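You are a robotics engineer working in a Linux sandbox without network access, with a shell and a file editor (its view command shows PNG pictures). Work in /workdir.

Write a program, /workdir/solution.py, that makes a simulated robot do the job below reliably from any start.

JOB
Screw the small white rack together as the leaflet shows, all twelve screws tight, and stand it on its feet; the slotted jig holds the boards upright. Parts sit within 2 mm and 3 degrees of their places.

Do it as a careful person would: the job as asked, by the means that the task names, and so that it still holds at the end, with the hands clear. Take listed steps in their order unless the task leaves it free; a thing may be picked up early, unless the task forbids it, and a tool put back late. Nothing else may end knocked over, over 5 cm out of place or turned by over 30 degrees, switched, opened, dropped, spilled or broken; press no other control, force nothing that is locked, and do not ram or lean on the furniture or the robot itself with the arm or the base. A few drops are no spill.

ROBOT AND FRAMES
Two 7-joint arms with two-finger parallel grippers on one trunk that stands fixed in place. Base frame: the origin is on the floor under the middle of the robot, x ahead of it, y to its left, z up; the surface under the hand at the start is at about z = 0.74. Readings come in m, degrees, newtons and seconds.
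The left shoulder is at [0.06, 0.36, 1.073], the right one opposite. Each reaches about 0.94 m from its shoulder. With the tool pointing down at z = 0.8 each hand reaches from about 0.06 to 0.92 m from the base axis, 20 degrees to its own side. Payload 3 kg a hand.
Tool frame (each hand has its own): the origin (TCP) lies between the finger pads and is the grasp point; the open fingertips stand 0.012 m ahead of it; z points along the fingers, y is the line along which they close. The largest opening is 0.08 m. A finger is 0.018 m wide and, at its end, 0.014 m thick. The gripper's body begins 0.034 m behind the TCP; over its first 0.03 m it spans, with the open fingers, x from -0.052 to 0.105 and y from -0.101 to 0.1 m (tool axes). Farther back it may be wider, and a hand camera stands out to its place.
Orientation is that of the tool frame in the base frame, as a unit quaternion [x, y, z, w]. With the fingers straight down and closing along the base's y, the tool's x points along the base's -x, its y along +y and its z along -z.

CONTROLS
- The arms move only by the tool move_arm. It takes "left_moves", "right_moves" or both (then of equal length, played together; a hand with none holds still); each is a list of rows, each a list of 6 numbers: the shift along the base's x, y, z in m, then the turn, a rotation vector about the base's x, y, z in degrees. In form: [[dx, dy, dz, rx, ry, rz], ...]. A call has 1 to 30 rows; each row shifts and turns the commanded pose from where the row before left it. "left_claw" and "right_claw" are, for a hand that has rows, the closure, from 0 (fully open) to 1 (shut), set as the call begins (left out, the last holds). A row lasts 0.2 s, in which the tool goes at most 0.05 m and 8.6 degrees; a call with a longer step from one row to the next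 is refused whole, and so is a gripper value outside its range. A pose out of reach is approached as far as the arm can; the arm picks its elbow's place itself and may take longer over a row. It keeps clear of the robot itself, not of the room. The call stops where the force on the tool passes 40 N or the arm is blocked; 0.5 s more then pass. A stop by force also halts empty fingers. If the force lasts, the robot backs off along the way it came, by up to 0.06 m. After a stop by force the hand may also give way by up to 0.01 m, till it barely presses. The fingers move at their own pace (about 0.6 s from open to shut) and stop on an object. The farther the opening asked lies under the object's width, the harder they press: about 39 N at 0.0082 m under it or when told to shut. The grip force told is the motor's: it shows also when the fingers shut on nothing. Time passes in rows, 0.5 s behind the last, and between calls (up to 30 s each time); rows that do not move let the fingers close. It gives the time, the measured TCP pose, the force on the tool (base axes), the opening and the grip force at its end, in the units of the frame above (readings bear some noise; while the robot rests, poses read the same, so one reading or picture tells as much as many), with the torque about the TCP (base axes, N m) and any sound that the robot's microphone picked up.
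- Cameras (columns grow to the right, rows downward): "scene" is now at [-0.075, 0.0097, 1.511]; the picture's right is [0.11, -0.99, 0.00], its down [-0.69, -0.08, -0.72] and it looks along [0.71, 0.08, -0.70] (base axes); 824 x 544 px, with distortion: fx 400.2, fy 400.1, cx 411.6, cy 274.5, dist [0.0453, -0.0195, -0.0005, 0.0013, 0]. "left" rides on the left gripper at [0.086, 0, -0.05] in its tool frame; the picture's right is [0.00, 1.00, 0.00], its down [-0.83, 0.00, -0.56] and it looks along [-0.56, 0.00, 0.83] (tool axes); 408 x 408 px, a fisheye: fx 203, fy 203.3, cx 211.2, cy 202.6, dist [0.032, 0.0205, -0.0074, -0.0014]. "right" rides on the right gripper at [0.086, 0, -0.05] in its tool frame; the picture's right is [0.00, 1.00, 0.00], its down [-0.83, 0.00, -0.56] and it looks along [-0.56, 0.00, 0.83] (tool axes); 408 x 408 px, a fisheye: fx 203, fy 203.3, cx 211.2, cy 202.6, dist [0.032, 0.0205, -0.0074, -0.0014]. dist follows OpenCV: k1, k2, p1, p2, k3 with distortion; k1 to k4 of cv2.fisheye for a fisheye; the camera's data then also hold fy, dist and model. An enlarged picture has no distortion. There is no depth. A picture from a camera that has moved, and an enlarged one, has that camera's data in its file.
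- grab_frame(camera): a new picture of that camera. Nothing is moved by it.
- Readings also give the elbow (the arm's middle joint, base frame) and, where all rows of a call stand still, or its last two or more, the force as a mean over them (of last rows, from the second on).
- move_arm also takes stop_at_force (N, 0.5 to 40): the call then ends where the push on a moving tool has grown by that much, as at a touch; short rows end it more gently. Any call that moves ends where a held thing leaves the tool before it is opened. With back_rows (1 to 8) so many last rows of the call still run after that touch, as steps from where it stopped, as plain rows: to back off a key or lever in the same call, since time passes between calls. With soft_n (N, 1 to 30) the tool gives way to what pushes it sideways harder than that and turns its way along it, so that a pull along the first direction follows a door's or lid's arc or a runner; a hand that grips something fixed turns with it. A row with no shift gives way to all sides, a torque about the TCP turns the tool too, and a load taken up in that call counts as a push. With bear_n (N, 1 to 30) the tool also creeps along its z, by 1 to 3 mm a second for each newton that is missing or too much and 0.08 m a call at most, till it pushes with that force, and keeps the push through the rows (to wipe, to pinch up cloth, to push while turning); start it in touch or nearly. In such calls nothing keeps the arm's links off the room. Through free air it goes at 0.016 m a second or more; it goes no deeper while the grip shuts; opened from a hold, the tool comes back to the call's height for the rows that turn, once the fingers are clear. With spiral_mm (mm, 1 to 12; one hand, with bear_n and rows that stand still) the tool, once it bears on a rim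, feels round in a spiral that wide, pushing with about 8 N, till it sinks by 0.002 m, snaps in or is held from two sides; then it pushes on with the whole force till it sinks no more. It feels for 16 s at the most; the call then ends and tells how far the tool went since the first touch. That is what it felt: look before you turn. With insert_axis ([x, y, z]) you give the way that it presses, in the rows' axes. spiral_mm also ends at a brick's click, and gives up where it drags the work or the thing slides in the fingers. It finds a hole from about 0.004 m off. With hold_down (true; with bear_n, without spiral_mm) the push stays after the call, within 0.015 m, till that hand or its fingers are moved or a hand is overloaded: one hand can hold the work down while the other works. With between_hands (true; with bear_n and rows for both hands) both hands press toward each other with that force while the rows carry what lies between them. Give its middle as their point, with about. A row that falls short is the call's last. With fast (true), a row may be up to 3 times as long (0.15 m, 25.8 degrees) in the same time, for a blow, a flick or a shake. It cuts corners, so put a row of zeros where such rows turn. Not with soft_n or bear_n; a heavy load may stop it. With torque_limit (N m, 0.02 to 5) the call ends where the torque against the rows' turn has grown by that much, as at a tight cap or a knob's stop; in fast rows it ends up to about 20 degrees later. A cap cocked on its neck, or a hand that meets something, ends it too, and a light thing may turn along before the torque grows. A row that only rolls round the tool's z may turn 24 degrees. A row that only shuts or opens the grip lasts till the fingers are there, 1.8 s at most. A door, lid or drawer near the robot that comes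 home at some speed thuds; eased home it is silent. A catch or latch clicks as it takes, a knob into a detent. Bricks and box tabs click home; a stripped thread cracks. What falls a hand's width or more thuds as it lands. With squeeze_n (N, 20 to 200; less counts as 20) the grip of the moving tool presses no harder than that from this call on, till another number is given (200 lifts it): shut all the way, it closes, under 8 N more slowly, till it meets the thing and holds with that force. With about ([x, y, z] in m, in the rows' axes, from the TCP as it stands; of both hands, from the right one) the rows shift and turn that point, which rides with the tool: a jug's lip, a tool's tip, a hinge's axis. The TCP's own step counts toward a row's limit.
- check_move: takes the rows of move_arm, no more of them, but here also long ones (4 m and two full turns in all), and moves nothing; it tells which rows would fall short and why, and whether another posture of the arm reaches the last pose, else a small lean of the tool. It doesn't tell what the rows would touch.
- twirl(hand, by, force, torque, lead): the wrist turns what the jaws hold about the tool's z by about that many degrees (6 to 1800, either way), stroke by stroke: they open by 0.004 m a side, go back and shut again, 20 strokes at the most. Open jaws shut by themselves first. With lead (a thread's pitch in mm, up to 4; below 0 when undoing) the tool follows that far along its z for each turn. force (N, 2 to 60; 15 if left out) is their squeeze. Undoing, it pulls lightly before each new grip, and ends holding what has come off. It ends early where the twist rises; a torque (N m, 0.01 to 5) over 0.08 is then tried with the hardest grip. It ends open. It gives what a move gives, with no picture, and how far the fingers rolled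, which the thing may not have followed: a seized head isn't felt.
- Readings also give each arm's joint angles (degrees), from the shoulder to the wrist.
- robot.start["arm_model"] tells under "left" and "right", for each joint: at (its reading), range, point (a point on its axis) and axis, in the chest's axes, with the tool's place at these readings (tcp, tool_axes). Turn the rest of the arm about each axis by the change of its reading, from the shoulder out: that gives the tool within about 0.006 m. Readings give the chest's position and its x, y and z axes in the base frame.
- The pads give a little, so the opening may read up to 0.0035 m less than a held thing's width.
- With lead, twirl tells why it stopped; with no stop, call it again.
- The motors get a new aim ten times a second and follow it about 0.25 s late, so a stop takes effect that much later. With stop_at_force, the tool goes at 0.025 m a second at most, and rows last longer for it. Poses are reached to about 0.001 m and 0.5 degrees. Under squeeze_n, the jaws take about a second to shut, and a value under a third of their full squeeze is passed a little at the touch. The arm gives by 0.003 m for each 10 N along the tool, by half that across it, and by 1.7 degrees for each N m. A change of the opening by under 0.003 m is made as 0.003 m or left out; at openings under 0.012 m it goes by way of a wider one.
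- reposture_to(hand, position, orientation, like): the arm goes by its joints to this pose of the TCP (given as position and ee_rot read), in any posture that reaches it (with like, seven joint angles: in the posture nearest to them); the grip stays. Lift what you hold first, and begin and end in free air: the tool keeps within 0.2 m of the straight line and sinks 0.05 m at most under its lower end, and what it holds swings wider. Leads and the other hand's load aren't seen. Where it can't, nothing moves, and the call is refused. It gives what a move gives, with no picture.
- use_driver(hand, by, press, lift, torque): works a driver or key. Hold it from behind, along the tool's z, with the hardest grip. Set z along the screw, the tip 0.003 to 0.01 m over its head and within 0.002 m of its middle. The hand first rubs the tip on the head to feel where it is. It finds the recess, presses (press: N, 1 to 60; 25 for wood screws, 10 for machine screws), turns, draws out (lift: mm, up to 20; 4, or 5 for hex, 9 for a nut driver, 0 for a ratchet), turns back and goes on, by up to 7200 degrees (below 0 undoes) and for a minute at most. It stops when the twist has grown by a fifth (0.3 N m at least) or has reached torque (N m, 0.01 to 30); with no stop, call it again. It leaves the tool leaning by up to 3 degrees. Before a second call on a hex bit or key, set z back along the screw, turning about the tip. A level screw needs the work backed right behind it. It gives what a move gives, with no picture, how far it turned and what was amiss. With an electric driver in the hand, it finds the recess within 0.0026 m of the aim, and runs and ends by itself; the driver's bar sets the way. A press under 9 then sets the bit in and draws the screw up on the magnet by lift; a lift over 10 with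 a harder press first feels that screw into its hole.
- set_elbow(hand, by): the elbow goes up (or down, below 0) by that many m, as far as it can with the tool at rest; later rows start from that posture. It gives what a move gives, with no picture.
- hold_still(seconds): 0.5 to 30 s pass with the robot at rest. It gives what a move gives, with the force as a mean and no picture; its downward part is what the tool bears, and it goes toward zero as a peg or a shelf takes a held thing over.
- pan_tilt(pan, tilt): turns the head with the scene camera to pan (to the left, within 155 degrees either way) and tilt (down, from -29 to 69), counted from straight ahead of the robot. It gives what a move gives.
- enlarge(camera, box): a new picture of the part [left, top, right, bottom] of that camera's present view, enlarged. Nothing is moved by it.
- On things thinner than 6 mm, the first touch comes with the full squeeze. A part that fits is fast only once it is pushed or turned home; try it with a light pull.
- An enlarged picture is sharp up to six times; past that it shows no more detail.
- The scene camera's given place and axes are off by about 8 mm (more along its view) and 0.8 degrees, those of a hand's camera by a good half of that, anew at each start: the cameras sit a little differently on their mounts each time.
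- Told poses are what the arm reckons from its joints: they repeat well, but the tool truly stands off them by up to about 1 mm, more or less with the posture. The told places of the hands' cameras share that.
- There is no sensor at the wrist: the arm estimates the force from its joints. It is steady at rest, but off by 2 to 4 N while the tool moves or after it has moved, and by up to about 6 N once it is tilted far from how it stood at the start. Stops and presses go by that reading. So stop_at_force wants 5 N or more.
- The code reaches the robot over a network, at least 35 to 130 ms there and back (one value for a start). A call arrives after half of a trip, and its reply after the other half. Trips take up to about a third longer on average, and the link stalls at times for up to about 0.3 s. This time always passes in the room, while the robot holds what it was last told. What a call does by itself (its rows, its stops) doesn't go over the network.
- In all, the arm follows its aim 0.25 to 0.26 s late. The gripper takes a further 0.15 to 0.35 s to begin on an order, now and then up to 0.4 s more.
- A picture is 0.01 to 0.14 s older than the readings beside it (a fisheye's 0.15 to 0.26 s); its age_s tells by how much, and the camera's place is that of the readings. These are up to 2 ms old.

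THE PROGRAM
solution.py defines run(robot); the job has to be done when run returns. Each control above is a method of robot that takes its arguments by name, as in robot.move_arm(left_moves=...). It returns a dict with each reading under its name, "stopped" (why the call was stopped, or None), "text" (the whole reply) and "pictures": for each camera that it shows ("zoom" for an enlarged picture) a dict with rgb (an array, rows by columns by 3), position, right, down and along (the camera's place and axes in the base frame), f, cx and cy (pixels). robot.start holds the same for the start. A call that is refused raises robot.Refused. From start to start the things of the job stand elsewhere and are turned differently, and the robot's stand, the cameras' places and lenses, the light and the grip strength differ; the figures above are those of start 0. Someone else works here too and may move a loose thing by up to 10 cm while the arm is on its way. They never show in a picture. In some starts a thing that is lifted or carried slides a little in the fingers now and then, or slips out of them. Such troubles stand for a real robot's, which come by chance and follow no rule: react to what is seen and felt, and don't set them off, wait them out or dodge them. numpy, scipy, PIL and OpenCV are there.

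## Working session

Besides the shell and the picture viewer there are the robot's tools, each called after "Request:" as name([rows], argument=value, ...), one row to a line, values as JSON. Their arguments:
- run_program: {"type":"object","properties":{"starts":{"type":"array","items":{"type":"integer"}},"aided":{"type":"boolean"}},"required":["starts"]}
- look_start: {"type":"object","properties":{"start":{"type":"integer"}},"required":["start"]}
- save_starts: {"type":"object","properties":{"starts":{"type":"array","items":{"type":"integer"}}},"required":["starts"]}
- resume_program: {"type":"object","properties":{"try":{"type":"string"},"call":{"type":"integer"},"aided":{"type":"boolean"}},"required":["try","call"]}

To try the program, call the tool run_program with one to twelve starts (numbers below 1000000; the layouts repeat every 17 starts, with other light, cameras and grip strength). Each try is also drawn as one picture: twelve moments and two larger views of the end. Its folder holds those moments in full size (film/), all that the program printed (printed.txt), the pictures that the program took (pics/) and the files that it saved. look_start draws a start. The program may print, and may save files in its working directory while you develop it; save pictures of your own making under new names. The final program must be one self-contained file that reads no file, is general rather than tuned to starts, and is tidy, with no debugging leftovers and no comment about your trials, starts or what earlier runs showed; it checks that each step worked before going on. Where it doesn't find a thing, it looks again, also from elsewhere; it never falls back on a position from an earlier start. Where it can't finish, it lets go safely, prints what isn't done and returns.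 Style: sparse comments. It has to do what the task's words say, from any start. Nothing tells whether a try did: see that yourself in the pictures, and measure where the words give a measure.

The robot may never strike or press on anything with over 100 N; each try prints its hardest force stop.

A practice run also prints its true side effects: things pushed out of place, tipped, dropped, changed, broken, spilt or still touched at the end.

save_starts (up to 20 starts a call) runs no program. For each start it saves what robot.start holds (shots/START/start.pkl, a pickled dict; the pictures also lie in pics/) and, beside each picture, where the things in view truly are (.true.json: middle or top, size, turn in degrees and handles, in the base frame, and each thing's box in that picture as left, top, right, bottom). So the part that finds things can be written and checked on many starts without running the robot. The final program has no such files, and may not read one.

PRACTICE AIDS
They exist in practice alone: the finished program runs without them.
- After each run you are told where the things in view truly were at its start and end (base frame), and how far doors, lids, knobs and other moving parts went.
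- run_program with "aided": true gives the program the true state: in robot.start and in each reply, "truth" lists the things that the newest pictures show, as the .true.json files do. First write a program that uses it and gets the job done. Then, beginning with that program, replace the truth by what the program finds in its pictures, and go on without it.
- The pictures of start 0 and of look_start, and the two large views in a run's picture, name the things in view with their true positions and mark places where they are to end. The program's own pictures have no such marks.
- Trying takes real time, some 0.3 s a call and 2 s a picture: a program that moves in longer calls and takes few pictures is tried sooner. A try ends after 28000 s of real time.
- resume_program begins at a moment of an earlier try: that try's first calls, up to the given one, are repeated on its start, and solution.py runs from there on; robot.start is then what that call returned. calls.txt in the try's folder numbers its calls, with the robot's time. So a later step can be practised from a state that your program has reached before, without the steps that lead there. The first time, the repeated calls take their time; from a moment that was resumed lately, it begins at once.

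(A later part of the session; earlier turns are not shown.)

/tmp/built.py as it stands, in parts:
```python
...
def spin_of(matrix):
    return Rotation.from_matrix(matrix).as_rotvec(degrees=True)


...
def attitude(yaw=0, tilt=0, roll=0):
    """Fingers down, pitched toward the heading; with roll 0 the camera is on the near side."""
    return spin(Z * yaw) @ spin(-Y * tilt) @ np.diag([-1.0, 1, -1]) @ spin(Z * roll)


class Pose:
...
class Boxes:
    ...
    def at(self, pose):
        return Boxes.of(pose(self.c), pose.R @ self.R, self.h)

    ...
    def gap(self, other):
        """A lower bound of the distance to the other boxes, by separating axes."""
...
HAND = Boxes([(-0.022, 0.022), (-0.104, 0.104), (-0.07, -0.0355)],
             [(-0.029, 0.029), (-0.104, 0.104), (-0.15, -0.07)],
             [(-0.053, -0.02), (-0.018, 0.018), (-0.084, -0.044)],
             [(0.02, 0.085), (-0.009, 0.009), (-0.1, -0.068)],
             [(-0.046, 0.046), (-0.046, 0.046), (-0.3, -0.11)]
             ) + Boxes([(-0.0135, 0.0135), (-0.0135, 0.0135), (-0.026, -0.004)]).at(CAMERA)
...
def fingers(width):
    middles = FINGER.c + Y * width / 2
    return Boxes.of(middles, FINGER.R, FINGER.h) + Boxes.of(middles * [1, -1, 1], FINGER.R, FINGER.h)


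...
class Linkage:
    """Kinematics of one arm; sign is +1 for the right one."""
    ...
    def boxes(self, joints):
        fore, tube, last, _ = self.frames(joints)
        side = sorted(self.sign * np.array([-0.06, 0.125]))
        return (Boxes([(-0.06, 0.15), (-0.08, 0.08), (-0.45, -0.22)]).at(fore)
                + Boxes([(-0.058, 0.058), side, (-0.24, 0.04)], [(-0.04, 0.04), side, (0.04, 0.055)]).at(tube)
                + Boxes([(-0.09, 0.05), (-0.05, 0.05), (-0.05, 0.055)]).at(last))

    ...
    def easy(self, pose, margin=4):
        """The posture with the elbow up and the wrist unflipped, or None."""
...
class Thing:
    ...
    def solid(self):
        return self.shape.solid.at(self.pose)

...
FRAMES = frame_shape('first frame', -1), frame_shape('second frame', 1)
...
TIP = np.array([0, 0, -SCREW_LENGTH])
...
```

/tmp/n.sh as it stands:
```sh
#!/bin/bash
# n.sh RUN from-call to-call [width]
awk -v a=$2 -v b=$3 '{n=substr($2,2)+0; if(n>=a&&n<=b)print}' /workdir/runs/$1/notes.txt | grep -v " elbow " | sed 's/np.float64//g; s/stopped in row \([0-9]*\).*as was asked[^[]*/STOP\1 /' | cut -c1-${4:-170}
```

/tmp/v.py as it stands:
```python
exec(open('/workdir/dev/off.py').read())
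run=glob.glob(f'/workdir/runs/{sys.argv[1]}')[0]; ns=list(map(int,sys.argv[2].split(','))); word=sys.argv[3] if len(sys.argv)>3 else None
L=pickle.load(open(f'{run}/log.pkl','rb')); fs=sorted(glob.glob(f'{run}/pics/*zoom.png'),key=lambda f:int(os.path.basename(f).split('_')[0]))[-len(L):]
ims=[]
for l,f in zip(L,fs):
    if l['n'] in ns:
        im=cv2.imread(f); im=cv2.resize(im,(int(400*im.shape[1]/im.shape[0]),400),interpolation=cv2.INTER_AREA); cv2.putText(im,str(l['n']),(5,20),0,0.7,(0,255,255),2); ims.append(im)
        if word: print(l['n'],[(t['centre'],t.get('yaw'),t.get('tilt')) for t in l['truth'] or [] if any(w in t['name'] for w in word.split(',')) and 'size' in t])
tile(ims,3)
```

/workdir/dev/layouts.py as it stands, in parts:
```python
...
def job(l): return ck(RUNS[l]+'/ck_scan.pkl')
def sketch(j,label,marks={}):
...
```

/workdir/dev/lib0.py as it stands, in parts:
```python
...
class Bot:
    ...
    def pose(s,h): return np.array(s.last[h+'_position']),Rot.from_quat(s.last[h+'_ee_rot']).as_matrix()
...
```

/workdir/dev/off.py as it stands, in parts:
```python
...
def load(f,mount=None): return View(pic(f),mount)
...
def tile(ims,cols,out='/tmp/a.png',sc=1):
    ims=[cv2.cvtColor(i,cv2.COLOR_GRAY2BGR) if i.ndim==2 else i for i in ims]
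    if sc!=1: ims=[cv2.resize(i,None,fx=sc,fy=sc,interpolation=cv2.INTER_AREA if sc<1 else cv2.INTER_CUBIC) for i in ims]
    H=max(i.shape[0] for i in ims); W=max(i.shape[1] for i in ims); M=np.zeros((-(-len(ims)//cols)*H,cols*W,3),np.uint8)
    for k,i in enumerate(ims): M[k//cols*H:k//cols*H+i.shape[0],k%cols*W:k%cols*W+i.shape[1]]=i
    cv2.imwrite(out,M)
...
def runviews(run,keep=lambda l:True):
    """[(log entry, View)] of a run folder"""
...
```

View /tmp/a.png

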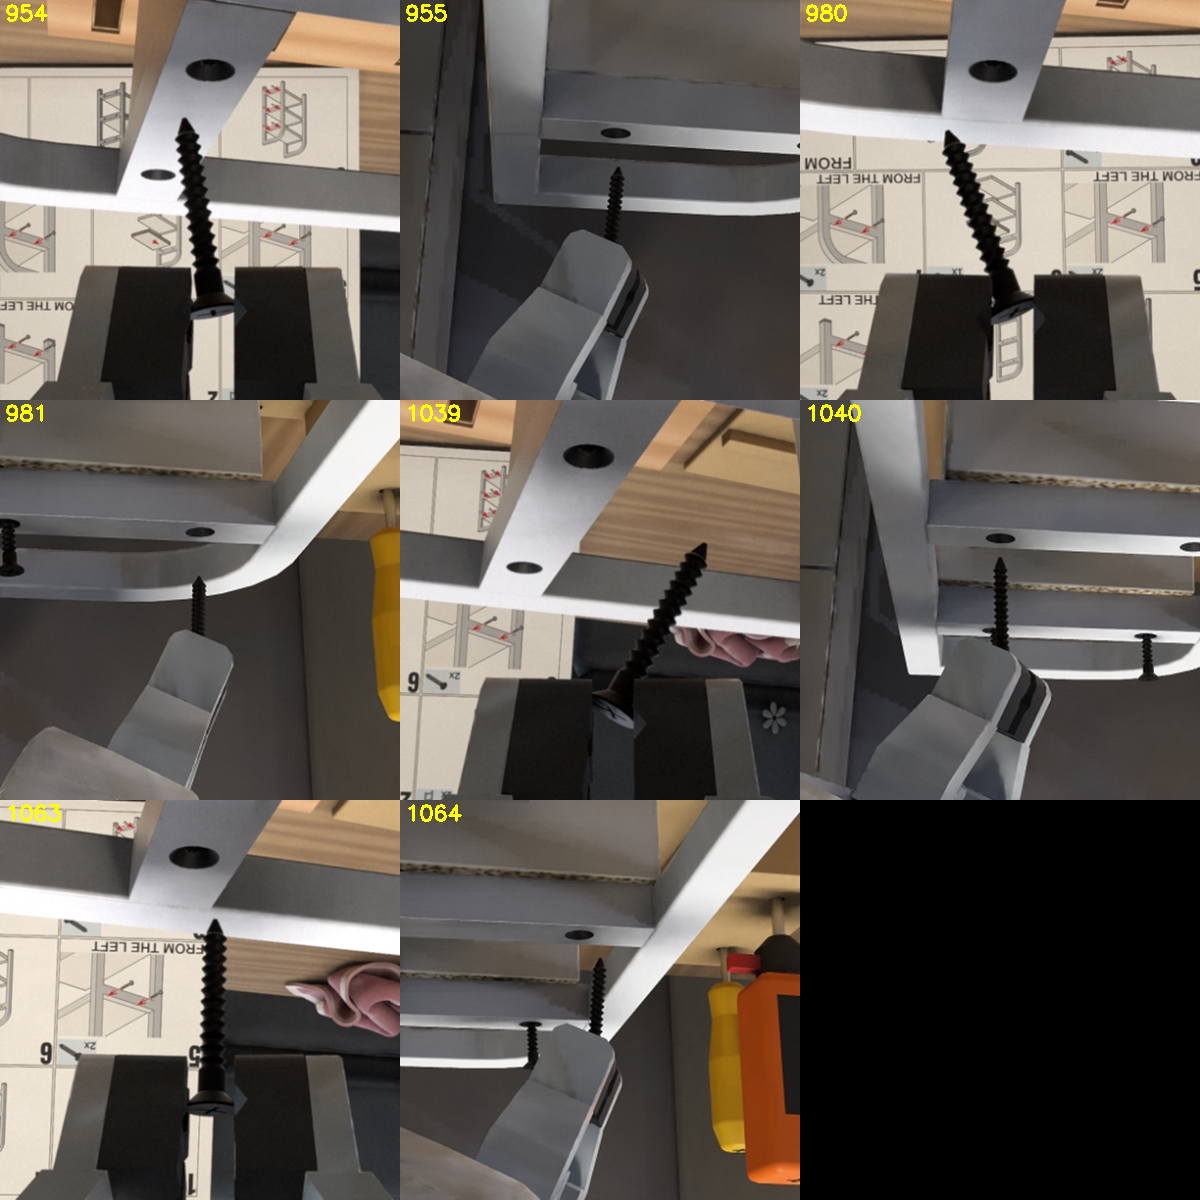

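```bash
cd /workdir; python /tmp/v.py 050_start60 956,958,982,984,1041,1043 ladder 2>&1 | cut -c1-200; cat > /tmp/e1.py <<'E'
import pickle,glob,sys,numpy as np,re
# shifts of the top frame during the screw steps
for run in sorted(glob.glob(f'/workdir/runs/{sys.argv[1]}_*')):
    L=pickle.load(open(f'{run}/log.pkl','rb')); out=[]; last=None
    for l in L:
        if l['tag'] not in('s8','s11'): last=None; continue
        T=[t for t in l['truth'] or [] if 'ladder' in t['name'] and 'size' in t and t['centre'][2]>0.9]
        if not T: continue
        c=np.r_[np.array(T[0]['centre'][:2])*1e3,T[0]['yaw']]
        if last is None: last=(c,l['n'])
        if abs(c-last[0]).max()>1.5: out.append(f"{l['tag']} #{last[1]}-{l['n']} {(c-last[0]).round().astype(int).tolist()}"); last=(c,l['n'])
        else: last=(last[0],l['n'])
    print(run[-11:],' | '.join(out))
E
python /tmp/e1.py 050; python /tmp/e1.py 049; grep -h "in hand" runs/050_*/notes.txt | sed 's/.*\] \[//; s/\]//' | awk '{printf "%d,%d ", $1,$2}'
```

```text
956 [([0.665, 0.051, 0.747], -90.0, 180), ([0.666, 0.051, 0.931], -90.0, 0)]
958 [([0.665, 0.051, 0.747], -90.0, 180), ([0.666, 0.051, 0.931], -90.0, 0)]
982 [([0.665, 0.051, 0.747], -90.0, 180), ([0.664, 0.045, 0.931], -87.0, 0)]
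984 [([0.665, 0.051, 0.747], -90.0, 180), ([0.664, 0.045, 0.931], -87.0, 0)]
1041 [([0.665, 0.051, 0.747], -90.0, 180), ([0.664, 0.045, 0.931], -87.0, 0)]
1043 [([0.665, 0.051, 0.747], -90.0, 180), ([0.664, 0.045, 0.931], -87.0, 0)]
050_start51 s11 #1041-1057 [-10, -7, -1]
050_start52 s11 #1112-1126 [-4, 1, 0]
050_start53 
050_start55 
050_start57 s11 #1164-1179 [-4, 2, -1]
050_start58 s8 #655-663 [2, 1, -1]
050_start59 s8 #755-757 [1, -4, 0] | s8 #757-772 [0, 5, 0] | s8 #869-871 [0, -5, 0] | s8 #871-884 [0, 5, 0] | s8 #915-917 [0, -5, 0]
050_start60 s11 #958-966 [-2, -6, 3] | s11 #1204-1226 [-1, -2, 1]
050_start63 
050_start64 
050_start65 s11 #1153-1172 [-2, 0, -1]
050_start66 
049_start51 
049_start52 
049_start53 
049_start54 s11 #1239-1248 [-2, 1, 0]
049_start56 
049_start57 
049_start58 
049_start61 s11 #1040-1051 [-3, 1, -2]
049_start62 
049_start64 
049_start66 
049_start67 
0,0 -12,-3 -17,-6 4,-2 2,-3 1,-3 7,-1 -3,3 -5,8 -10,14 0,0 8,-20 10,-28 2,-9 -20,-3 3,-2 -2,-3 -2,-3 3,0 -3,-5 -1,-2 -1,-6 1,0 0,2 2,0 -1,4 3,-17 2,-10 7,4 11,-18 8,-2 -1,-1 -4,14 -2,4 -20,-4 18,5 12,2 17,8 1,-2 0,1 -2,-3 -2,-2 -3,-3 -1,-1 0,-4 -1,-3 3,0 6,1 0,-2 2,-2 3,-1 -21,-6 0,-5 0,5 -3,-3 3,-1 0,0 7,0 19,5 1,4 -3,-2 -3,-1 -2,-3 -4,-1 0,-4 1,-4 0,-6 -5,3 -1,3 18,6 -3,-2 0,1 -1,-2 5,-3 -4,-2 -2,-1 -3,0 0,-2 -1,2 -3,-3 -10,-1 6,-2 0,-3 0,-2 -4,-3 1,-1 0,1 0,0 -2,6 0,0 -2,-5 -9,-3 -4,0 -22,-4 0,-2 -21,-7 -9,-4 -21,-8 0,3 4,-5 -2,-3 0,-3 -1,-3 -1,10 1,-1 -10,-5 0,0 -1,-2 0,-1 2,-2 -2,0 -1,0 -1,0 -3,2 -4,0 -2,1 
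```

View /tmp/a.png

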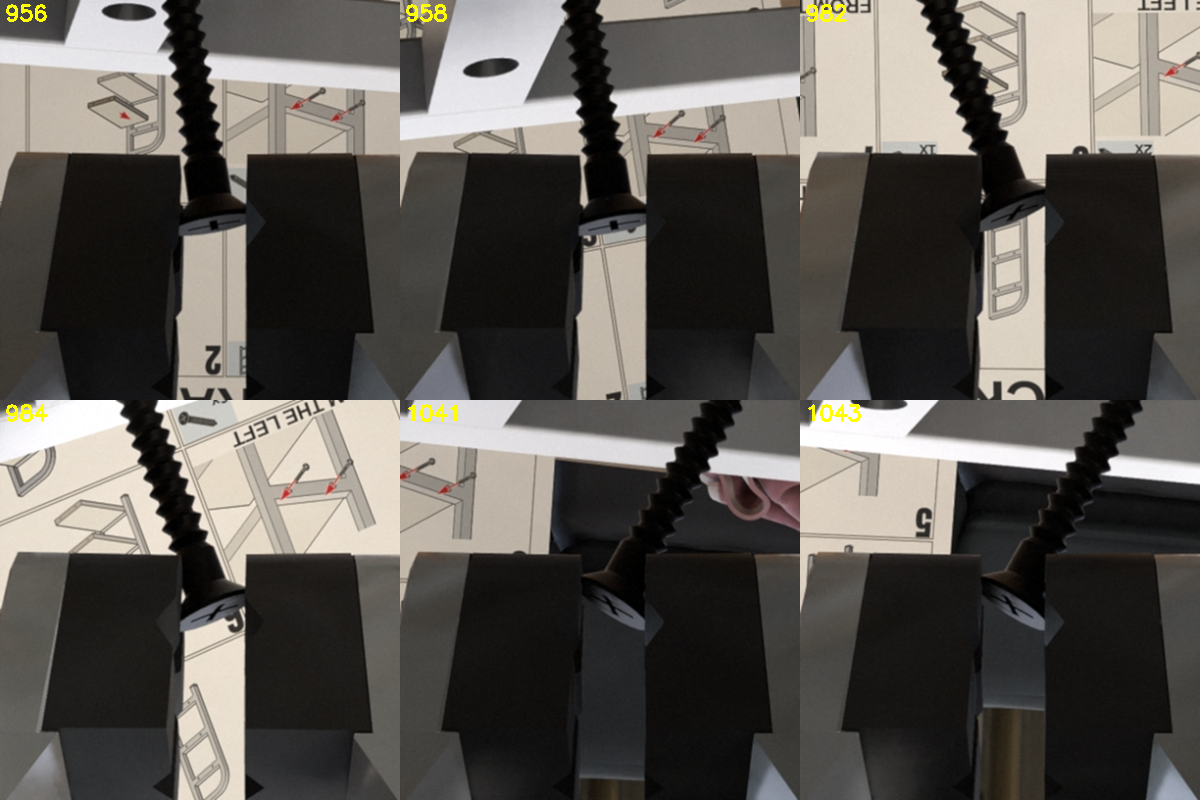

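```bash
cd /workdir; cat > /tmp/e2.py <<'E'
exec(open('/workdir/dev/off.py').read())
run=glob.glob('/workdir/runs/'+sys.argv[1])[0]
L=pickle.load(open(f'{run}/log.pkl','rb'))
for n in map(int,sys.argv[2].split(',')):
    for l in L:
        if l['n']==n: print(n,l['cam'],[(t['centre'],t['tilt']) for t in l['truth'] if t['name']=='black screw' and 'size' in t and (t['centre'][2]>float(sys.argv[3]))])
E
python /tmp/e2.py 050_start60 955,981,1040,1064,1106,1149,1199 0.8;  python /tmp/v.py 050_start60 1105,1106,1148,1149,1163,1164,1196,1197,1198
```

```text
955 left [([0.639, -0.03, 0.961], 10)]
981 left [([0.695, -0.034, 0.963], 23), ([0.641, -0.036, 0.938], 6)]
1040 left [([0.696, -0.034, 0.939], 3), ([0.641, -0.036, 0.937], 6), ([0.635, 0.076, 0.963], 29)]
1064 left []
1106 left []
1149 left [([0.692, 0.065, 0.939], 5), ([0.697, -0.035, 0.939], 6), ([0.693, 0.172, 0.962], 2)]
1199 right [([0.692, 0.065, 0.939], 6), ([0.696, -0.035, 0.939], 6)]
```

View /tmp/a.png

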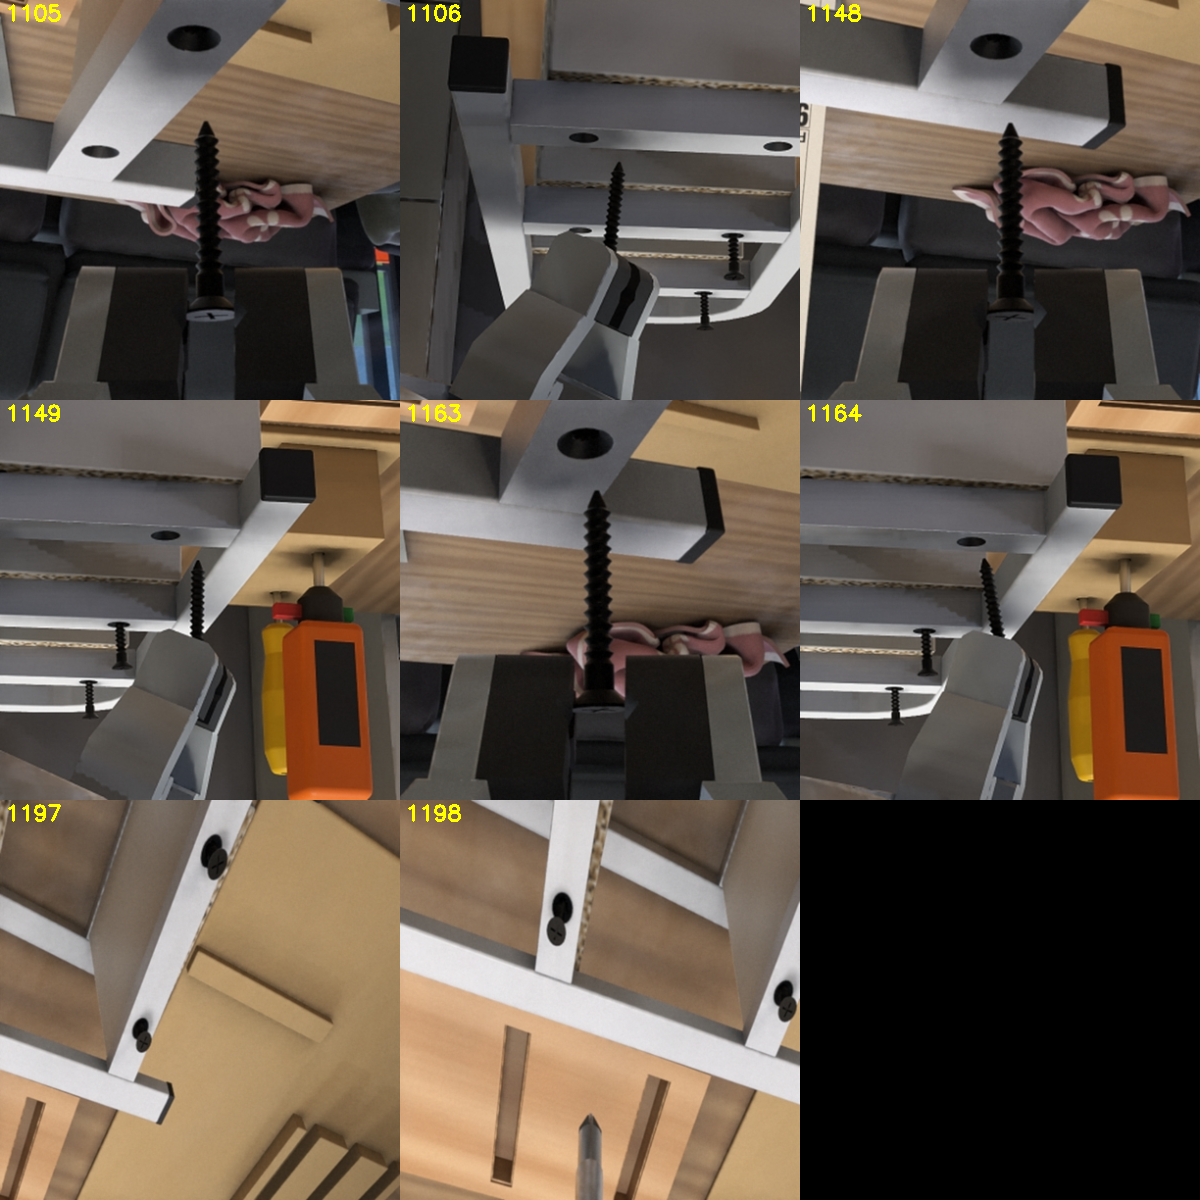

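```bash
cd /workdir; cat > /tmp/e3.py <<'E'
exec(open('/workdir/dev/off.py').read())
run='/workdir/runs/050_start60'
lk=Linkage(1)
for l,v in runviews(run,lambda l:l['n'] in (954,956,958,980,984)):
    t=v.tool; print(l['n'],t.p,spin_of(t.R@attitude(0,0).T),lk.easy(t,0))
    fr=[(p,R) for n,p,R in l['things'] if n=='second frame'][0]; F=FRAMES[1].solid.at(Pose(*fr))
    for d in (0,0.016,0.018):
        tt=t-Z*d
        print('  ',d,HAND.at(tt).gap(F),fingers(0.0065).at(tt).gap(F),fingers(0.016).at(tt).gap(F), lk.boxes(lk.easy(tt,0)).gap(F))
E
python /tmp/e3.py; grep " elbow " runs/050_start60/notes.txt | awk '$1>1290 && $1<1370' | cut -c1-250; ls runs/050_start60/film | head -20
```

```text
954 [ 0.6342 -0.0292  0.9841] [  3.3022 -24.7363  14.46  ] [ 31.0664  16.6842  -1.2443 118.2164 -16.0954  21.7496  29.    ]
   0 0.06854553187948417 0.031090592791037926 0.031081600482264656 0.1569398502602254
   0.016 0.052545531879484166 0.015110219498846797 0.015081600482264663 0.14777283508699274
   0.018 0.05054553187948418 0.013110223319951576 0.013110223319951536 0.14660454337423284
956 [ 0.6342 -0.0292  0.9841] [  3.3022 -24.7402  14.4605] [ 31.0771  16.6833  -1.2554 118.2185 -16.0945  21.7448  29.    ]
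   0 0.06855101887946478 0.03109726965208138 0.03108832951913077 0.1569470295123454
   0.016 0.05255101887946477 0.015116781154171637 0.015088329519130769 0.14777949780750754
   0.018 0.05055101887946477 0.013116784931075607 0.013116784931075614 0.14661112500268053
958 [ 0.6357 -0.031   0.9804] [ 13.2938 -21.626   12.2244] [ 29.1707  16.923    0.8161 119.2536   9.6847  18.9535   9.    ]
   0 0.04662966756683283 0.024481758080945066 0.023610982040830977 0.1548396115649216
   0.016 0.03062966756683283 0.010045819504581749 0.010045819504581712 0.1448067310514742
   0.018 0.03536660982717262 0.008081859438894473 0.008081859438894435 0.14344929622133493
980 [ 0.6901 -0.0302  0.9859] [  2.5792 -24.8194  12.0901] [ 29.4384  23.8524  -1.6498 106.8691 -13.8358  25.9065  27.    ]
   0 0.04762086704870039 0.03292669010419272 0.03291937920828694 0.11645841744827462
   0.016 0.03162086704870039 0.016939112989056735 0.016939112989056666 0.10930577183936702
   0.018 0.03024633071674032 0.014939115464592406 0.014939115464592336 0.10838298363477046
984 [ 0.6942 -0.0376  0.9802] [ 24.33   -18.9113   7.0755] [ 24.0812  24.3469   2.6335 107.2561  33.808   24.8848  -9.    ]
   0 0.040057974337963986 0.022824494300157445 0.01977572810668626 0.11422305230552356
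   0.016 0.02532488794512522 0.009903594064921405 0.009903594064921363 0.10623959543070718
   0.018 0.023483252146020376 0.008061958265816559 0.008061958265816517 0.10519061085139685
1293.9 #937 elbow [  6.  -32.8 -17.4 150.8 -10.7  61.1  -3.7] [  6.  -32.8 -17.4 150.8 -10.7  61.1  -3.7] [-13.5268 -31.281    0.9442 151.0242   0.5646  60.2545 -13.    ] [-0.201   0.5129  0.6432]
1315.7 #948 elbow [ 32.2  47.3 -27.6  91.9  24.   80.4  -4.8] [ 27.8  45.7 -22.1  92.3  20.1  79.2  -2.4] [ 9.0598 43.1767  0.5115 92.8282  4.9794 76.6705  7.    ] [-0.1238  0.8342  0.1771]
1336.7 #964 elbow [ 59.9  18.3 -30.6 117.7  29.5  23.6  -4.6] [ 59.9  18.3 -30.6 117.7  29.5  23.6  -4.6] [ 30.0103  15.5101  -0.2452 118.8988   9.7049  20.8714   9.    ] [-0.1  0.  -0.1]
1348.8 #973 elbow [ 17.8  61.1 -25.9  74.   34.2  44.3 -30.4] [  0.7  57.1  -2.1  75.5   4.7  39.8 -16.1] [ -1.0366  57.0662   0.2511  75.6817   2.277   39.5082 -15.    ] [ 0.3 -0.5  1.3]
00_0s.png
01_40s.png
02_87s.png
03_165s.png
04_262s.png
05_431s.png
06_659s.png
07_812s.png
08_1001s.png
09_1237s.png
10_1523s.png
11_1834s.png
```

```bash
cd /workdir; for r in 53 55; do echo "=== $r"; grep -n "trying again" runs/050_start$r/notes.txt | cut -c1-150; tail -2 runs/050_start$r/printed.txt; done; /tmp/n.sh 050_start53 960 1200 260 | grep -v "edges\|holes\|pivoted\|shifts" | head -90
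```

```text
=== 53
45: 213.9 #153 the screw has rolled; trying again
68: 286.4 #192 the screw has rolled; trying again
74: 300.5 #200 the fingers missed the screw; trying again
122: 569.9 #343 the screw slipped from the right hand; trying again
132: 643.2 #384 the fingers missed the screw; trying again
212: 878.2 #558 the screw is not where it was; trying again
456:1861.4 #1221 the screw is not where it was; trying again
506:2212.4 #1425 the screw is not where it was; trying again
534:2414.2 #1545 the screw is not where it was; trying again
629:3014.4 #1921 the fingers missed the screw; trying again
634:3045.3 #1954 no screw is within reach; trying again
639:3103.2 #1986 no screw is within reach; trying again
644:3141.8 #2003 no screw is within reach; trying again
    raise Failure(trouble) from None
<run_path>.Failure: the screw has rolled
=== 55
73: 294.7 #209 the right arm fell short by 15 mm, 1 degrees; trying again
88: 390.2 #266 the screw is not where it was; trying again
207: 755.4 #550 the screw clings to a finger; trying again
340:1318.8 #954 the screw has rolled; trying again
419:1571.1 #1124 the fingers missed the screw; trying again
427:1608.5 #1144 the screw is not where it was; trying again
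444:1771.8 #1246 no screw is within reach; trying again
448:1832.6 #1282 no screw is within reach; trying again
455:1895.9 #1300 the screw is not where it was; trying again
463:1934.3 #1341 no screw is within reach; trying again
469:1997.7 #1379 no screw is within reach; trying again
    raise Failure(trouble) from None
<run_path>.Failure: the screw is not where it was
1439.3 #960 down [0.2205 0.0428 0.5596]
1442.2 #962 width 0.0063
1446.2 #966 in hand 0.71 [-1.8896 -0.0291  0.0982] [-0.2897  1.5117  0.0099]
1450.9 #971 in 13.817450243453266 0.013
1454.5 #974 cost True 1.0 [-0.115  0.012  0.032]
1454.5 #974 pinch [[1.0, -0.0, 8.0], [-29.0, -0.0, 10.0]] 9
1457.5 #976 spot 1.0 [0.8463 1.171  0.    ] -1
1462.2 #980 down [ 0.0617  0.2508 -0.1206]
1464.6 #982 width 0.0063
1477.3 #990 in hand 0.71 [ 0.7519  0.7058 -1.9522] [-2.8867 -3.1886 -0.0353]
1482.0 #995 in 12.382281829668717 0.013
1487.6 #999 cost False 2.0 [ 0.06  -0.102  0.005]
1487.6 #999 pinch [[0.0, 4.0, 9.0], [-22.0, -15.0, 7.0]] -89
1494.0 #1001 spot 0.99 [ 1.3129 -0.4538  0.    ] -3
1498.4 #1005 down [0.1663 0.8975 0.7703]
1501.4 #1007 width 0.0063
1513.7 #1015 spot 0.87 [3.7431 0.2893 0.    ] -16
1513.7 #1015 laid
1513.7 #1015 cost True 0.0 [-0.075  0.012  0.032]
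1513.7 #1015 pinch [[1.0, 0.0, 8.0], [-29.0, -0.0, 10.0]] -15
1515.6 #1017 spot 1.0 [0.0691 0.0843 0.    ] 1
1519.1 #1020 down [0.3895 0.3525 0.1403]
1521.7 #1022 width 0.0066
1535.9 #1030 in hand 0.81 [ 1.1636  1.6019 -0.5957] [-2.4421 -2.4179  0.0339]
1540.6 #1035 in 14.045776941446597 0.013
1544.8 #1038 cost False 7.0 [ 0.026 -0.054  0.012]
1544.8 #1038 pinch [[-0.0, -14.0, 10.0], [5.0, 16.0, 11.0]] -7
1553.2 #1040 spot 1.0 [2.3599 0.7734 0.    ] 2
1556.5 #1043 down [-0.0407 -0.3845  1.0556]
1559.2 #1045 width 0.029
1572.7 #1053 spot 1.0 [-0.0382  1.2485  0.    ] -1
1572.7 #1053 laid
1572.7 #1053 cost True 0.0 [-0.079 -0.049  0.032]
1572.7 #1053 pinch [[1.0, 0.0, 8.0], [-29.0, 0.0, 10.0]] 0
1578.1 #1056 spot 1.0 [0.1708 0.8788 0.    ] -2
1581.6 #1059 down [-0.4487 -0.3177 -0.0181]
1584.3 #1061 width 0.0063
1599.9 #1071 in hand 0.71 [ 0.9512  1.3124 -1.7167] [-3.1845 -3.8622  0.035 ]
1604.6 #1076 in 13.523337628805198 0.013
1609.8 #1080 stroke 1.4 7 [-0.063 -0.094  0.01 ]
1609.8 #1080 stroke 32.3 5 [0.087 0.124 0.005]
1662.9 #1094 raked None
1674.5 #1101 raked None
1689.7 #1112 down None [-0.6687  0.469   0.5309] [0.4 0.8 0.7]
1703.3 #1131 screws 2 [((-0.052), (-0.118), (0.004), -170), ((0.079), (0.102), (0.004), -7)]
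1703.3 #1131 cost True 2.1 [-0.052 -0.118  0.004]
1703.3 #1131 pinch [[1.0, -0.0, 8.0], [-29.0, 3.0, 10.0]] -176
1722.8 #1133 spot 1.0 [-0.6331 -0.0955  0.    ] 1
1727.2 #1137 down [-0.7007 -0.5128  0.7862]
1729.8 #1139 width 0.0059
1742.8 #1147 spot 0.91 [2.5628 0.2004 0.    ] 6
1742.8 #1147 laid
1742.8 #1147 cost True 0.0 [-0.076  0.012  0.032]
1742.8 #1147 pinch [[1.0, 0.0, 8.0], [-29.0, -0.0, 10.0]] 6
1745.4 #1150 spot 1.0 [ 0.0754 -0.1024  0.    ] 0
1750.1 #1154 down [ 0.0027  0.1016 -0.3972]
1752.5 #1156 width 0.0066
1768.0 #1165 in hand 0.81 [ 1.4382  2.1175 -2.182 ] [-1.7956 -1.5431  0.0366]
1772.7 #1170 in 13.226004118501722 0.013
1776.3 #1173 stroke 39.5 3 [0.079 0.102 0.004]
1807.6 #1188 raked None
1823.2 #1199 down STOP17 [0.738  0.4087 0.3213] [-2.5 -1.6 -1.6]
```

```bash
cd /workdir; /tmp/n.sh 050_start53 1200 2100 200 | grep "screws\|stroke\|raked\|cost\|pinch\|again\|spot\|width" | head -90; python /tmp/v.py 050_start53 1118,1122,1126,1130,1221,1425,1545,1917,1919
```

```text
1836.7 #1218 screws 1 [((-0.102), (-0.093), (0.009), 178)]
1836.7 #1218 cost False 12.0 [-0.102 -0.093  0.009]
1836.7 #1218 pinch [[-7.0, -14.0, 4.0], [-9.0, 16.0, 6.0]] 91
1861.4 #1221 spot 0.29 [-3.7999 -1.581   0.    ] -8
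1861.4 #1221 the screw is not where it was; trying again
1873.2 #1238 screws 1 [((0.081), (0.113), (0.005), -18)]
1873.2 #1238 stroke 33.8 3 [0.081 0.113 0.005]
1924.3 #1252 raked None
1952.3 #1281 screws 1 [((0.078), (0.1), (0.005), -5)]
1952.3 #1281 stroke 54.8 12 [0.078 0.1   0.005]
1992.7 #1296 raked None
2039.8 #1339 screws 1 [((0.112), (0.101), (0.005), -19)]
2039.8 #1339 stroke 54.5 12 [0.112 0.101 0.005]
2095.0 #1353 raked None
2122.3 #1381 screws 1 [((0.147), (0.093), (0.005), -32)]
2122.3 #1381 stroke 37.3 3 [0.147 0.093 0.005]
2159.0 #1395 raked None
2186.6 #1423 screws 1 [((-0.087), (-0.094), (0.01), 174)]
2186.6 #1423 cost False 11.0 [-0.087 -0.094  0.01 ]
2186.6 #1423 pinch [[-7.0, -14.0, 3.0], [-11.0, 16.0, 6.0]] 91
2212.4 #1425 spot 0.0 [-17.4491   2.221    0.    ] -348
2212.4 #1425 the screw is not where it was; trying again
2246.3 #1458 screws 1 [((0.152), (0.1), (0.005), -41)]
2246.3 #1458 stroke 37.5 3 [0.152 0.1   0.005]
2299.2 #1474 raked None
2326.2 #1502 screws 1 [((0.16), (0.106), (0.005), -50)]
2326.2 #1502 stroke 32.9 3 [0.16  0.106 0.005]
2362.4 #1516 raked None
2388.4 #1543 screws 1 [((-0.132), (-0.091), (0.005), -5)]
2388.4 #1543 cost False 21.2 [-0.132 -0.091  0.005]
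2388.4 #1543 pinch [[-9.0, 12.0, 17.0], [-7.0, -14.0, 2.0]] 91
2414.2 #1545 spot 0.36 [-12.1789  -4.1276   0.    ] 11
2414.2 #1545 the screw is not where it was; trying again
2448.3 #1579 screws 1 [((0.152), (0.1), (0.005), -43)]
2448.3 #1579 stroke 41.5 3 [0.152 0.1   0.005]
2499.3 #1593 raked None
2528.3 #1621 screws 1 [((0.16), (0.107), (0.005), -54)]
2528.3 #1621 stroke 36.8 3 [0.16  0.107 0.005]
2561.4 #1635 raked None
2609.2 #1678 screws 1 [((0.149), (0.099), (0.005), -39)]
2609.2 #1678 stroke 45.4 3 [0.149 0.099 0.005]
2660.5 #1691 raked None
2707.9 #1735 screws 1 [((0.157), (0.104), (0.005), -50)]
2707.9 #1735 stroke 35.9 3 [0.157 0.104 0.005]
2761.2 #1750 raked None
2789.5 #1779 screws 1 [((0.148), (0.096), (0.005), -34)]
2789.5 #1779 stroke 38.3 3 [0.148 0.096 0.005]
2822.3 #1793 raked None
2851.2 #1823 screws 1 [((0.153), (0.103), (0.005), -41)]
2851.2 #1823 stroke 50.8 12 [0.153 0.103 0.005]
2889.1 #1838 raked None
2917.6 #1868 screws 1 [((0.181), (0.081), (0.002), 161)]
2917.6 #1868 stroke 27.4 9 [0.181 0.081 0.002]
2954.8 #1883 raked None
2984.7 #1913 screws 1 [((-0.106), (-0.091), (0.004), -176)]
2984.7 #1913 cost False 18.9 [-0.106 -0.091  0.004]
2984.7 #1913 pinch [[9.0, 14.0, 9.0], [7.0, -16.0, 11.0]] -89
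3006.4 #1915 spot 0.7 [0. 0. 0.] 0
3014.4 #1921 width 0.0
3014.4 #1921 the fingers missed the screw; trying again
3045.3 #1954 screws 0 []
3045.3 #1954 no screw is within reach; trying again
3103.2 #1986 screws 0 []
3103.2 #1986 no screw is within reach; trying again
3141.8 #2003 screws 1 [((-0.128), (-0.092), (0.01), 2)]
3141.8 #2003 no screw is within reach; trying again
3170.7 #2020 screws 1 [((0.002), (-0.089), (0.012), -162)]
3170.7 #2020 cost False 3.3 [ 0.002 -0.089  0.012]
3170.7 #2020 pinch [[5.0, 1.0, 8.0], [28.0, -13.0, -5.0]] -14
3185.4 #2022 spot 0.55 [-5.5334 -3.3086  0.    ] -16
```

View /workdir/runs/050_start53/film.png

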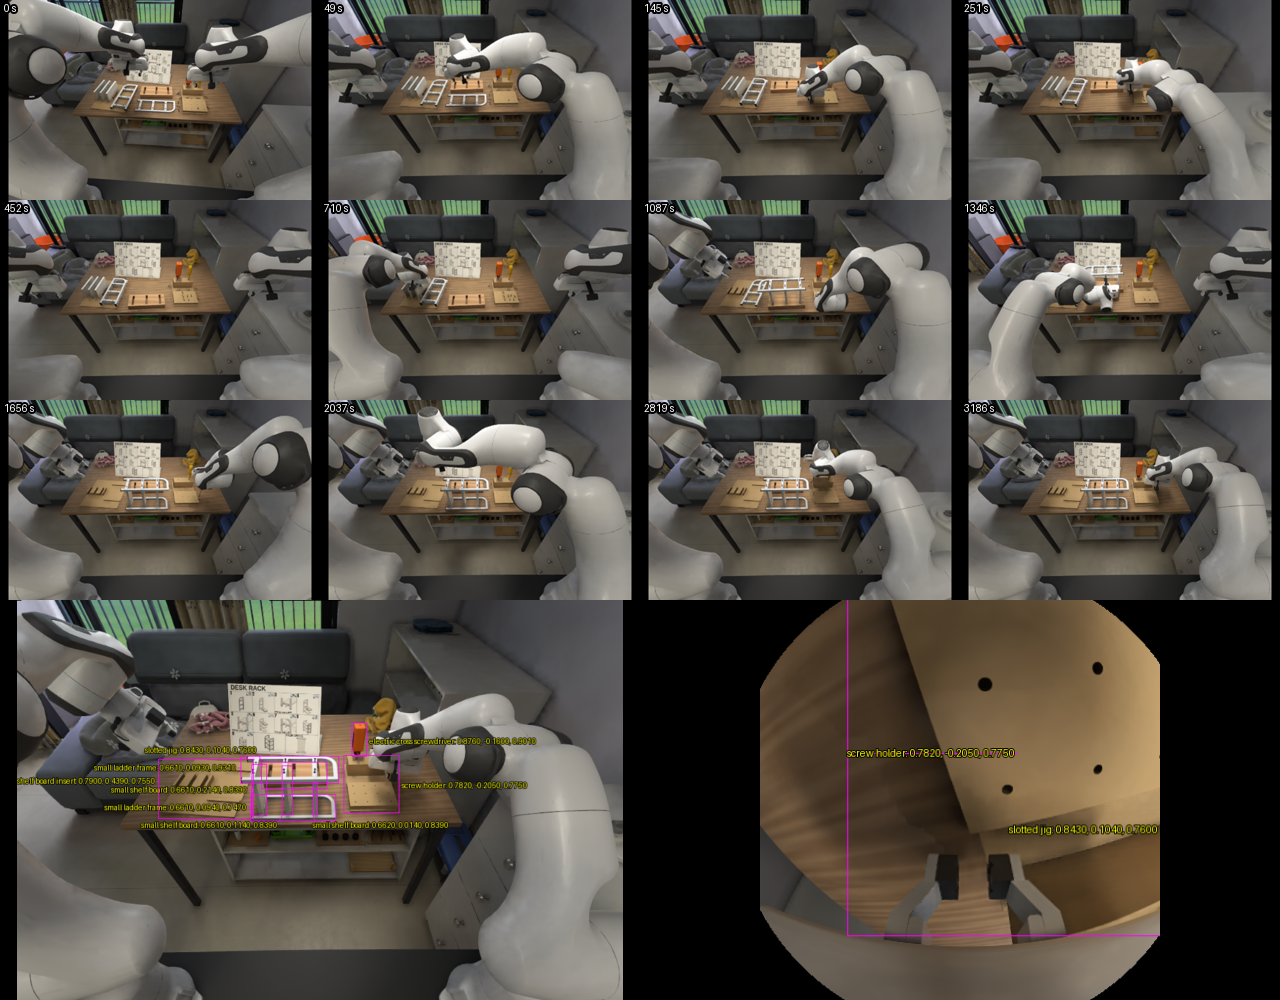

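```bash
cd /workdir; /tmp/n.sh 050_start53 95 425 420 | grep "STEP\|screws\|stroke\|raked\|cost\|again\|width" | head -90; cat dev/layouts.py; cat /tmp/t2.py
```

```text
 115.8 #97 STEP 3 clear the work place cpu 13 wall 02:41:06
 127.1 #115 screws 12 [((-0.115), (-0.022), (0.038), -180), ((-0.106), (0.119), (0.005), -167), ((0.025), (-0.054), (0.012), 88), ((0.025), (0.03), (0.012), 94), ((-0.015), (0.117), (0.005), 172), ((0.073), (0.131), (0.005), -85), ((0.01), (0.028), (0.012), -63), ((0.029), (0.088), (0.012), 115), ((0.062), (-0.107), (0.005), -127), ((-0.083), (0.108), (0.005), 52), ((-0.06), (-0.099), (0.005), -145), ((0.087), (0.12)
 127.1 #115 cost False 0.1 [-0.106  0.119  0.005]
 152.0 #123 width 0.0063
 164.0 #130 cost False 0.5 [-0.083  0.108  0.005]
 184.2 #140 width 0.0063
 201.1 #149 cost False 1.3 [0.029 0.088 0.012]
 213.9 #153 the screw has rolled; trying again
 213.9 #153 cost False 1.2 [0.031 0.085 0.012]
 225.0 #162 width 0.0066
 241.1 #171 cost False 2.0 [-0.015  0.117  0.005]
 257.8 #180 width 0.0066
 272.3 #188 cost False 5.3 [0.01  0.028 0.012]
 286.4 #192 the screw has rolled; trying again
 286.4 #192 cost False 6.0 [0.011 0.032 0.012]
 300.5 #200 width 0.0
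 300.5 #200 the fingers missed the screw; trying again
 331.5 #232 screws 12 [((-0.115), (-0.023), (0.038), -180), ((0.025), (-0.055), (0.012), 88), ((-0.073), (-0.049), (0.032), -10), ((-0.078), (0.011), (0.032), 12), ((0.072), (0.13), (0.005), -81), ((-0.116), (0.011), (0.032), 10), ((0.025), (0.029), (0.012), 90), ((0.042), (-0.01), (0.012), -169), ((0.086), (0.12), (0.005), -32), ((-0.077), (-0.02), (0.032), -7), ((0.062), (-0.107), (0.005), -130), ((-0.059), (-0.1),
 331.5 #232 cost False 1.3 [ 0.042 -0.01   0.012]
 374.9 #240 width 0.0063
 399.2 #251 STEP 4 fetch the jig cpu 102 wall 02:50:05
 420.7 #266 STEP 5 lay out the screws cpu 103 wall 02:50:28
 420.7 #266 stroke 2.6 5 [0.072 0.13  0.005]
 420.7 #266 stroke 10.3 3 [0.025 0.029 0.012]
 474.9 #281 raked None
 483.4 #288 raked None
 510.7 #316 screws 12 [((-0.115), (-0.023), (0.038), -180), ((0.026), (-0.055), (0.012), 94), ((0.014), (0.03), (0.012), 82), ((-0.072), (-0.049), (0.032), -9), ((-0.116), (0.011), (0.032), 9), ((-0.077), (-0.02), (0.032), -7), ((-0.032), (0.011), (0.032), 9), ((0.062), (-0.107), (0.006), -127), ((0.086), (0.12), (0.006), -30), ((-0.078), (0.012), (0.032), 12), ((0.052), (0.121), (0.006), -53), ((-0.06), (-0.1), (0.0
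 510.7 #316 cost False 2.4 [0.052 0.121 0.006]
 538.4 #324 width 0.0063
 549.2 #332 cost False 8.0 [0.014 0.03  0.012]
 567.7 #341 width 0.0007
 569.9 #343 the screw slipped from the right hand; trying again
 601.6 #376 screws 11 [((-0.115), (-0.022), (0.038), -180), ((0.025), (-0.055), (0.012), 90), ((-0.119), (-0.052), (0.032), -13), ((-0.073), (-0.049), (0.032), -10), ((-0.078), (0.012), (0.032), 10), ((-0.115), (0.011), (0.032), 9), ((-0.032), (0.011), (0.032), 9), ((0.062), (-0.108), (0.005), -128), ((-0.06), (-0.101), (0.005), -147), ((-0.077), (-0.019), (0.032), -8), ((0.018), (0.049), (0.012), 88)]
 601.6 #376 cost False 7.9 [0.018 0.049 0.012]
 643.2 #384 width 0.0
 643.2 #384 the fingers missed the screw; trying again
 653.3 #402 screws 11 [((-0.115), (-0.022), (0.038), -180), ((-0.118), (-0.051), (0.032), -16), ((0.025), (-0.055), (0.012), 88), ((-0.033), (0.011), (0.032), 9), ((0.001), (0.072), (0.012), 61), ((-0.073), (-0.049), (0.032), -10), ((-0.115), (0.011), (0.032), 9), ((0.062), (-0.108), (0.005), -127), ((-0.079), (0.013), (0.032), 11), ((-0.077), (-0.019), (0.032), -8), ((-0.06), (-0.101), (0.005), -145)]
 653.3 #402 cost False 5.4 [0.001 0.072 0.012]
 680.9 #410 width 0.0066
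 698.0 #420 STEP 6 stand the boards in the jig cpu 224 wall 02:58:44
exec(open('/workdir/dev/off.py').read())
RUNS={int(r.split('start')[1])%17:r for r in glob.glob('/workdir/runs/04[34]_start*')}
def job(l): return ck(RUNS[l]+'/ck_scan.pkl')
def sketch(j,label,marks={}):
    S=1100; im=np.full((330,380,3),255,np.uint8); P=lambda p:(int(190-p[1]*S),int(140-p[0]*S))
    for c,h in zip(HOLDER.solid.c,HOLDER.solid.h): cv2.rectangle(im,P(c-h),P(c+h),(160,160,160),1)
    for s in j.screws:
        a,b=j.holder.pose.local(s.pose([HEAD,TIP])); col=marks.get(s,((0,0,0),''))
        cv2.line(im,P(a),P(b),col[0],3); cv2.circle(im,P(a),4,col[0],-1)
        cv2.putText(im,col[1],(P(a)[0]+5,P(a)[1]-4),0,0.38,(255,0,0),1)
    cv2.putText(im,label,(150,20),0,0.6,(0,0,255),2); return im
exec(open('/workdir/dev/layouts.py').read())
Bench.note=lambda *a:None
for l in map(int,sys.argv[1:]):
    j=job(l); j.hand_driver.shape=Shape('hand driver',HAND_DRIVER); j.raked=[]
    j.jig.pose=j.work_place; j.frames[0].pose=j.frames[1].pose+Z*0.014; out=[]; t0=time.time()
    def rearr(s,pose,op):
        out.append(f'{j.plan_pinch(s,False)[0]:.0f}/{abs(wrap(heading(pose.R[:,0])-heading(s.pose.R[:,2]),180)):.0f}'); j.things.remove(s)
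    def rake(screws):
        n=0
        for s in screws:
            if not stands(s.pose) and (st:=j.plan_stroke(s)):
                s.pose=st[2]; j.raked.append(st[1][0]); out.append(f'R{st[0]:.0f}'); n+=1
        out.append('|'); return n>0
    j.pinch,j.rake,j.put_aside=rearr,rake,lambda s:None
    while j.screws:
        if p:=j.cheapest(j.screws,True,3.5): j.things.remove(p[0]); out.append('D')
        elif not j.free_up(j.screws): break
    print(l,round(time.time()-t0),' '.join(out),'LEFT',[(j.holder.pose.local(s.pose([HEAD,TIP]))*1e3).round().tolist() for s in j.screws],j.holder.pose.p[0].round(2),flush=True)
```

```bash
cd /workdir; cat > /tmp/d1.py <<'E'
exec(open('/workdir/dev/layouts.py').read())
ims=[]
for l in range(17):
    j=job(l); h=j.holder.pose
    far={s:((0,0,255),f"{np.linalg.norm((s.pose(TIP/3)-j.right.links.shoulder)[:2]):.2f}") for s in j.screws if np.linalg.norm((s.pose(TIP/3)-j.right.links.shoulder)[:2])>0.77}
    ims.append(sketch(j,f'{l} {h.p[0]:.2f},{h.p[1]:.2f} n{len(j.screws)}',far))
tile(ims,5)
E
python /tmp/d1.py; (time timeout 570 python /tmp/t2.py 2 4 6 8) 2>&1 | cut -c1-250
```

```text
2 94 D D D D D 2/41 3/56 5/63 7/83 8/85 R2 | 2/25 | 13/8 LEFT [] 0.78
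4 26 D D 1/24 2/43 D 3/33 3/64 4/38 4/52 5/16 6/88 7/85 LEFT [] 0.78
6 45 D D D D 1/23 4/53 4/12 4/24 6/31 5/49 | 14/88 LEFT [] 0.78
8 23 D D D D D 2/13 3/56 4/14 6/30 2/44 7/86 R1 | D LEFT [] 0.73

real	3m8.643s
user	3m4.488s
sys	0m0.272s
```

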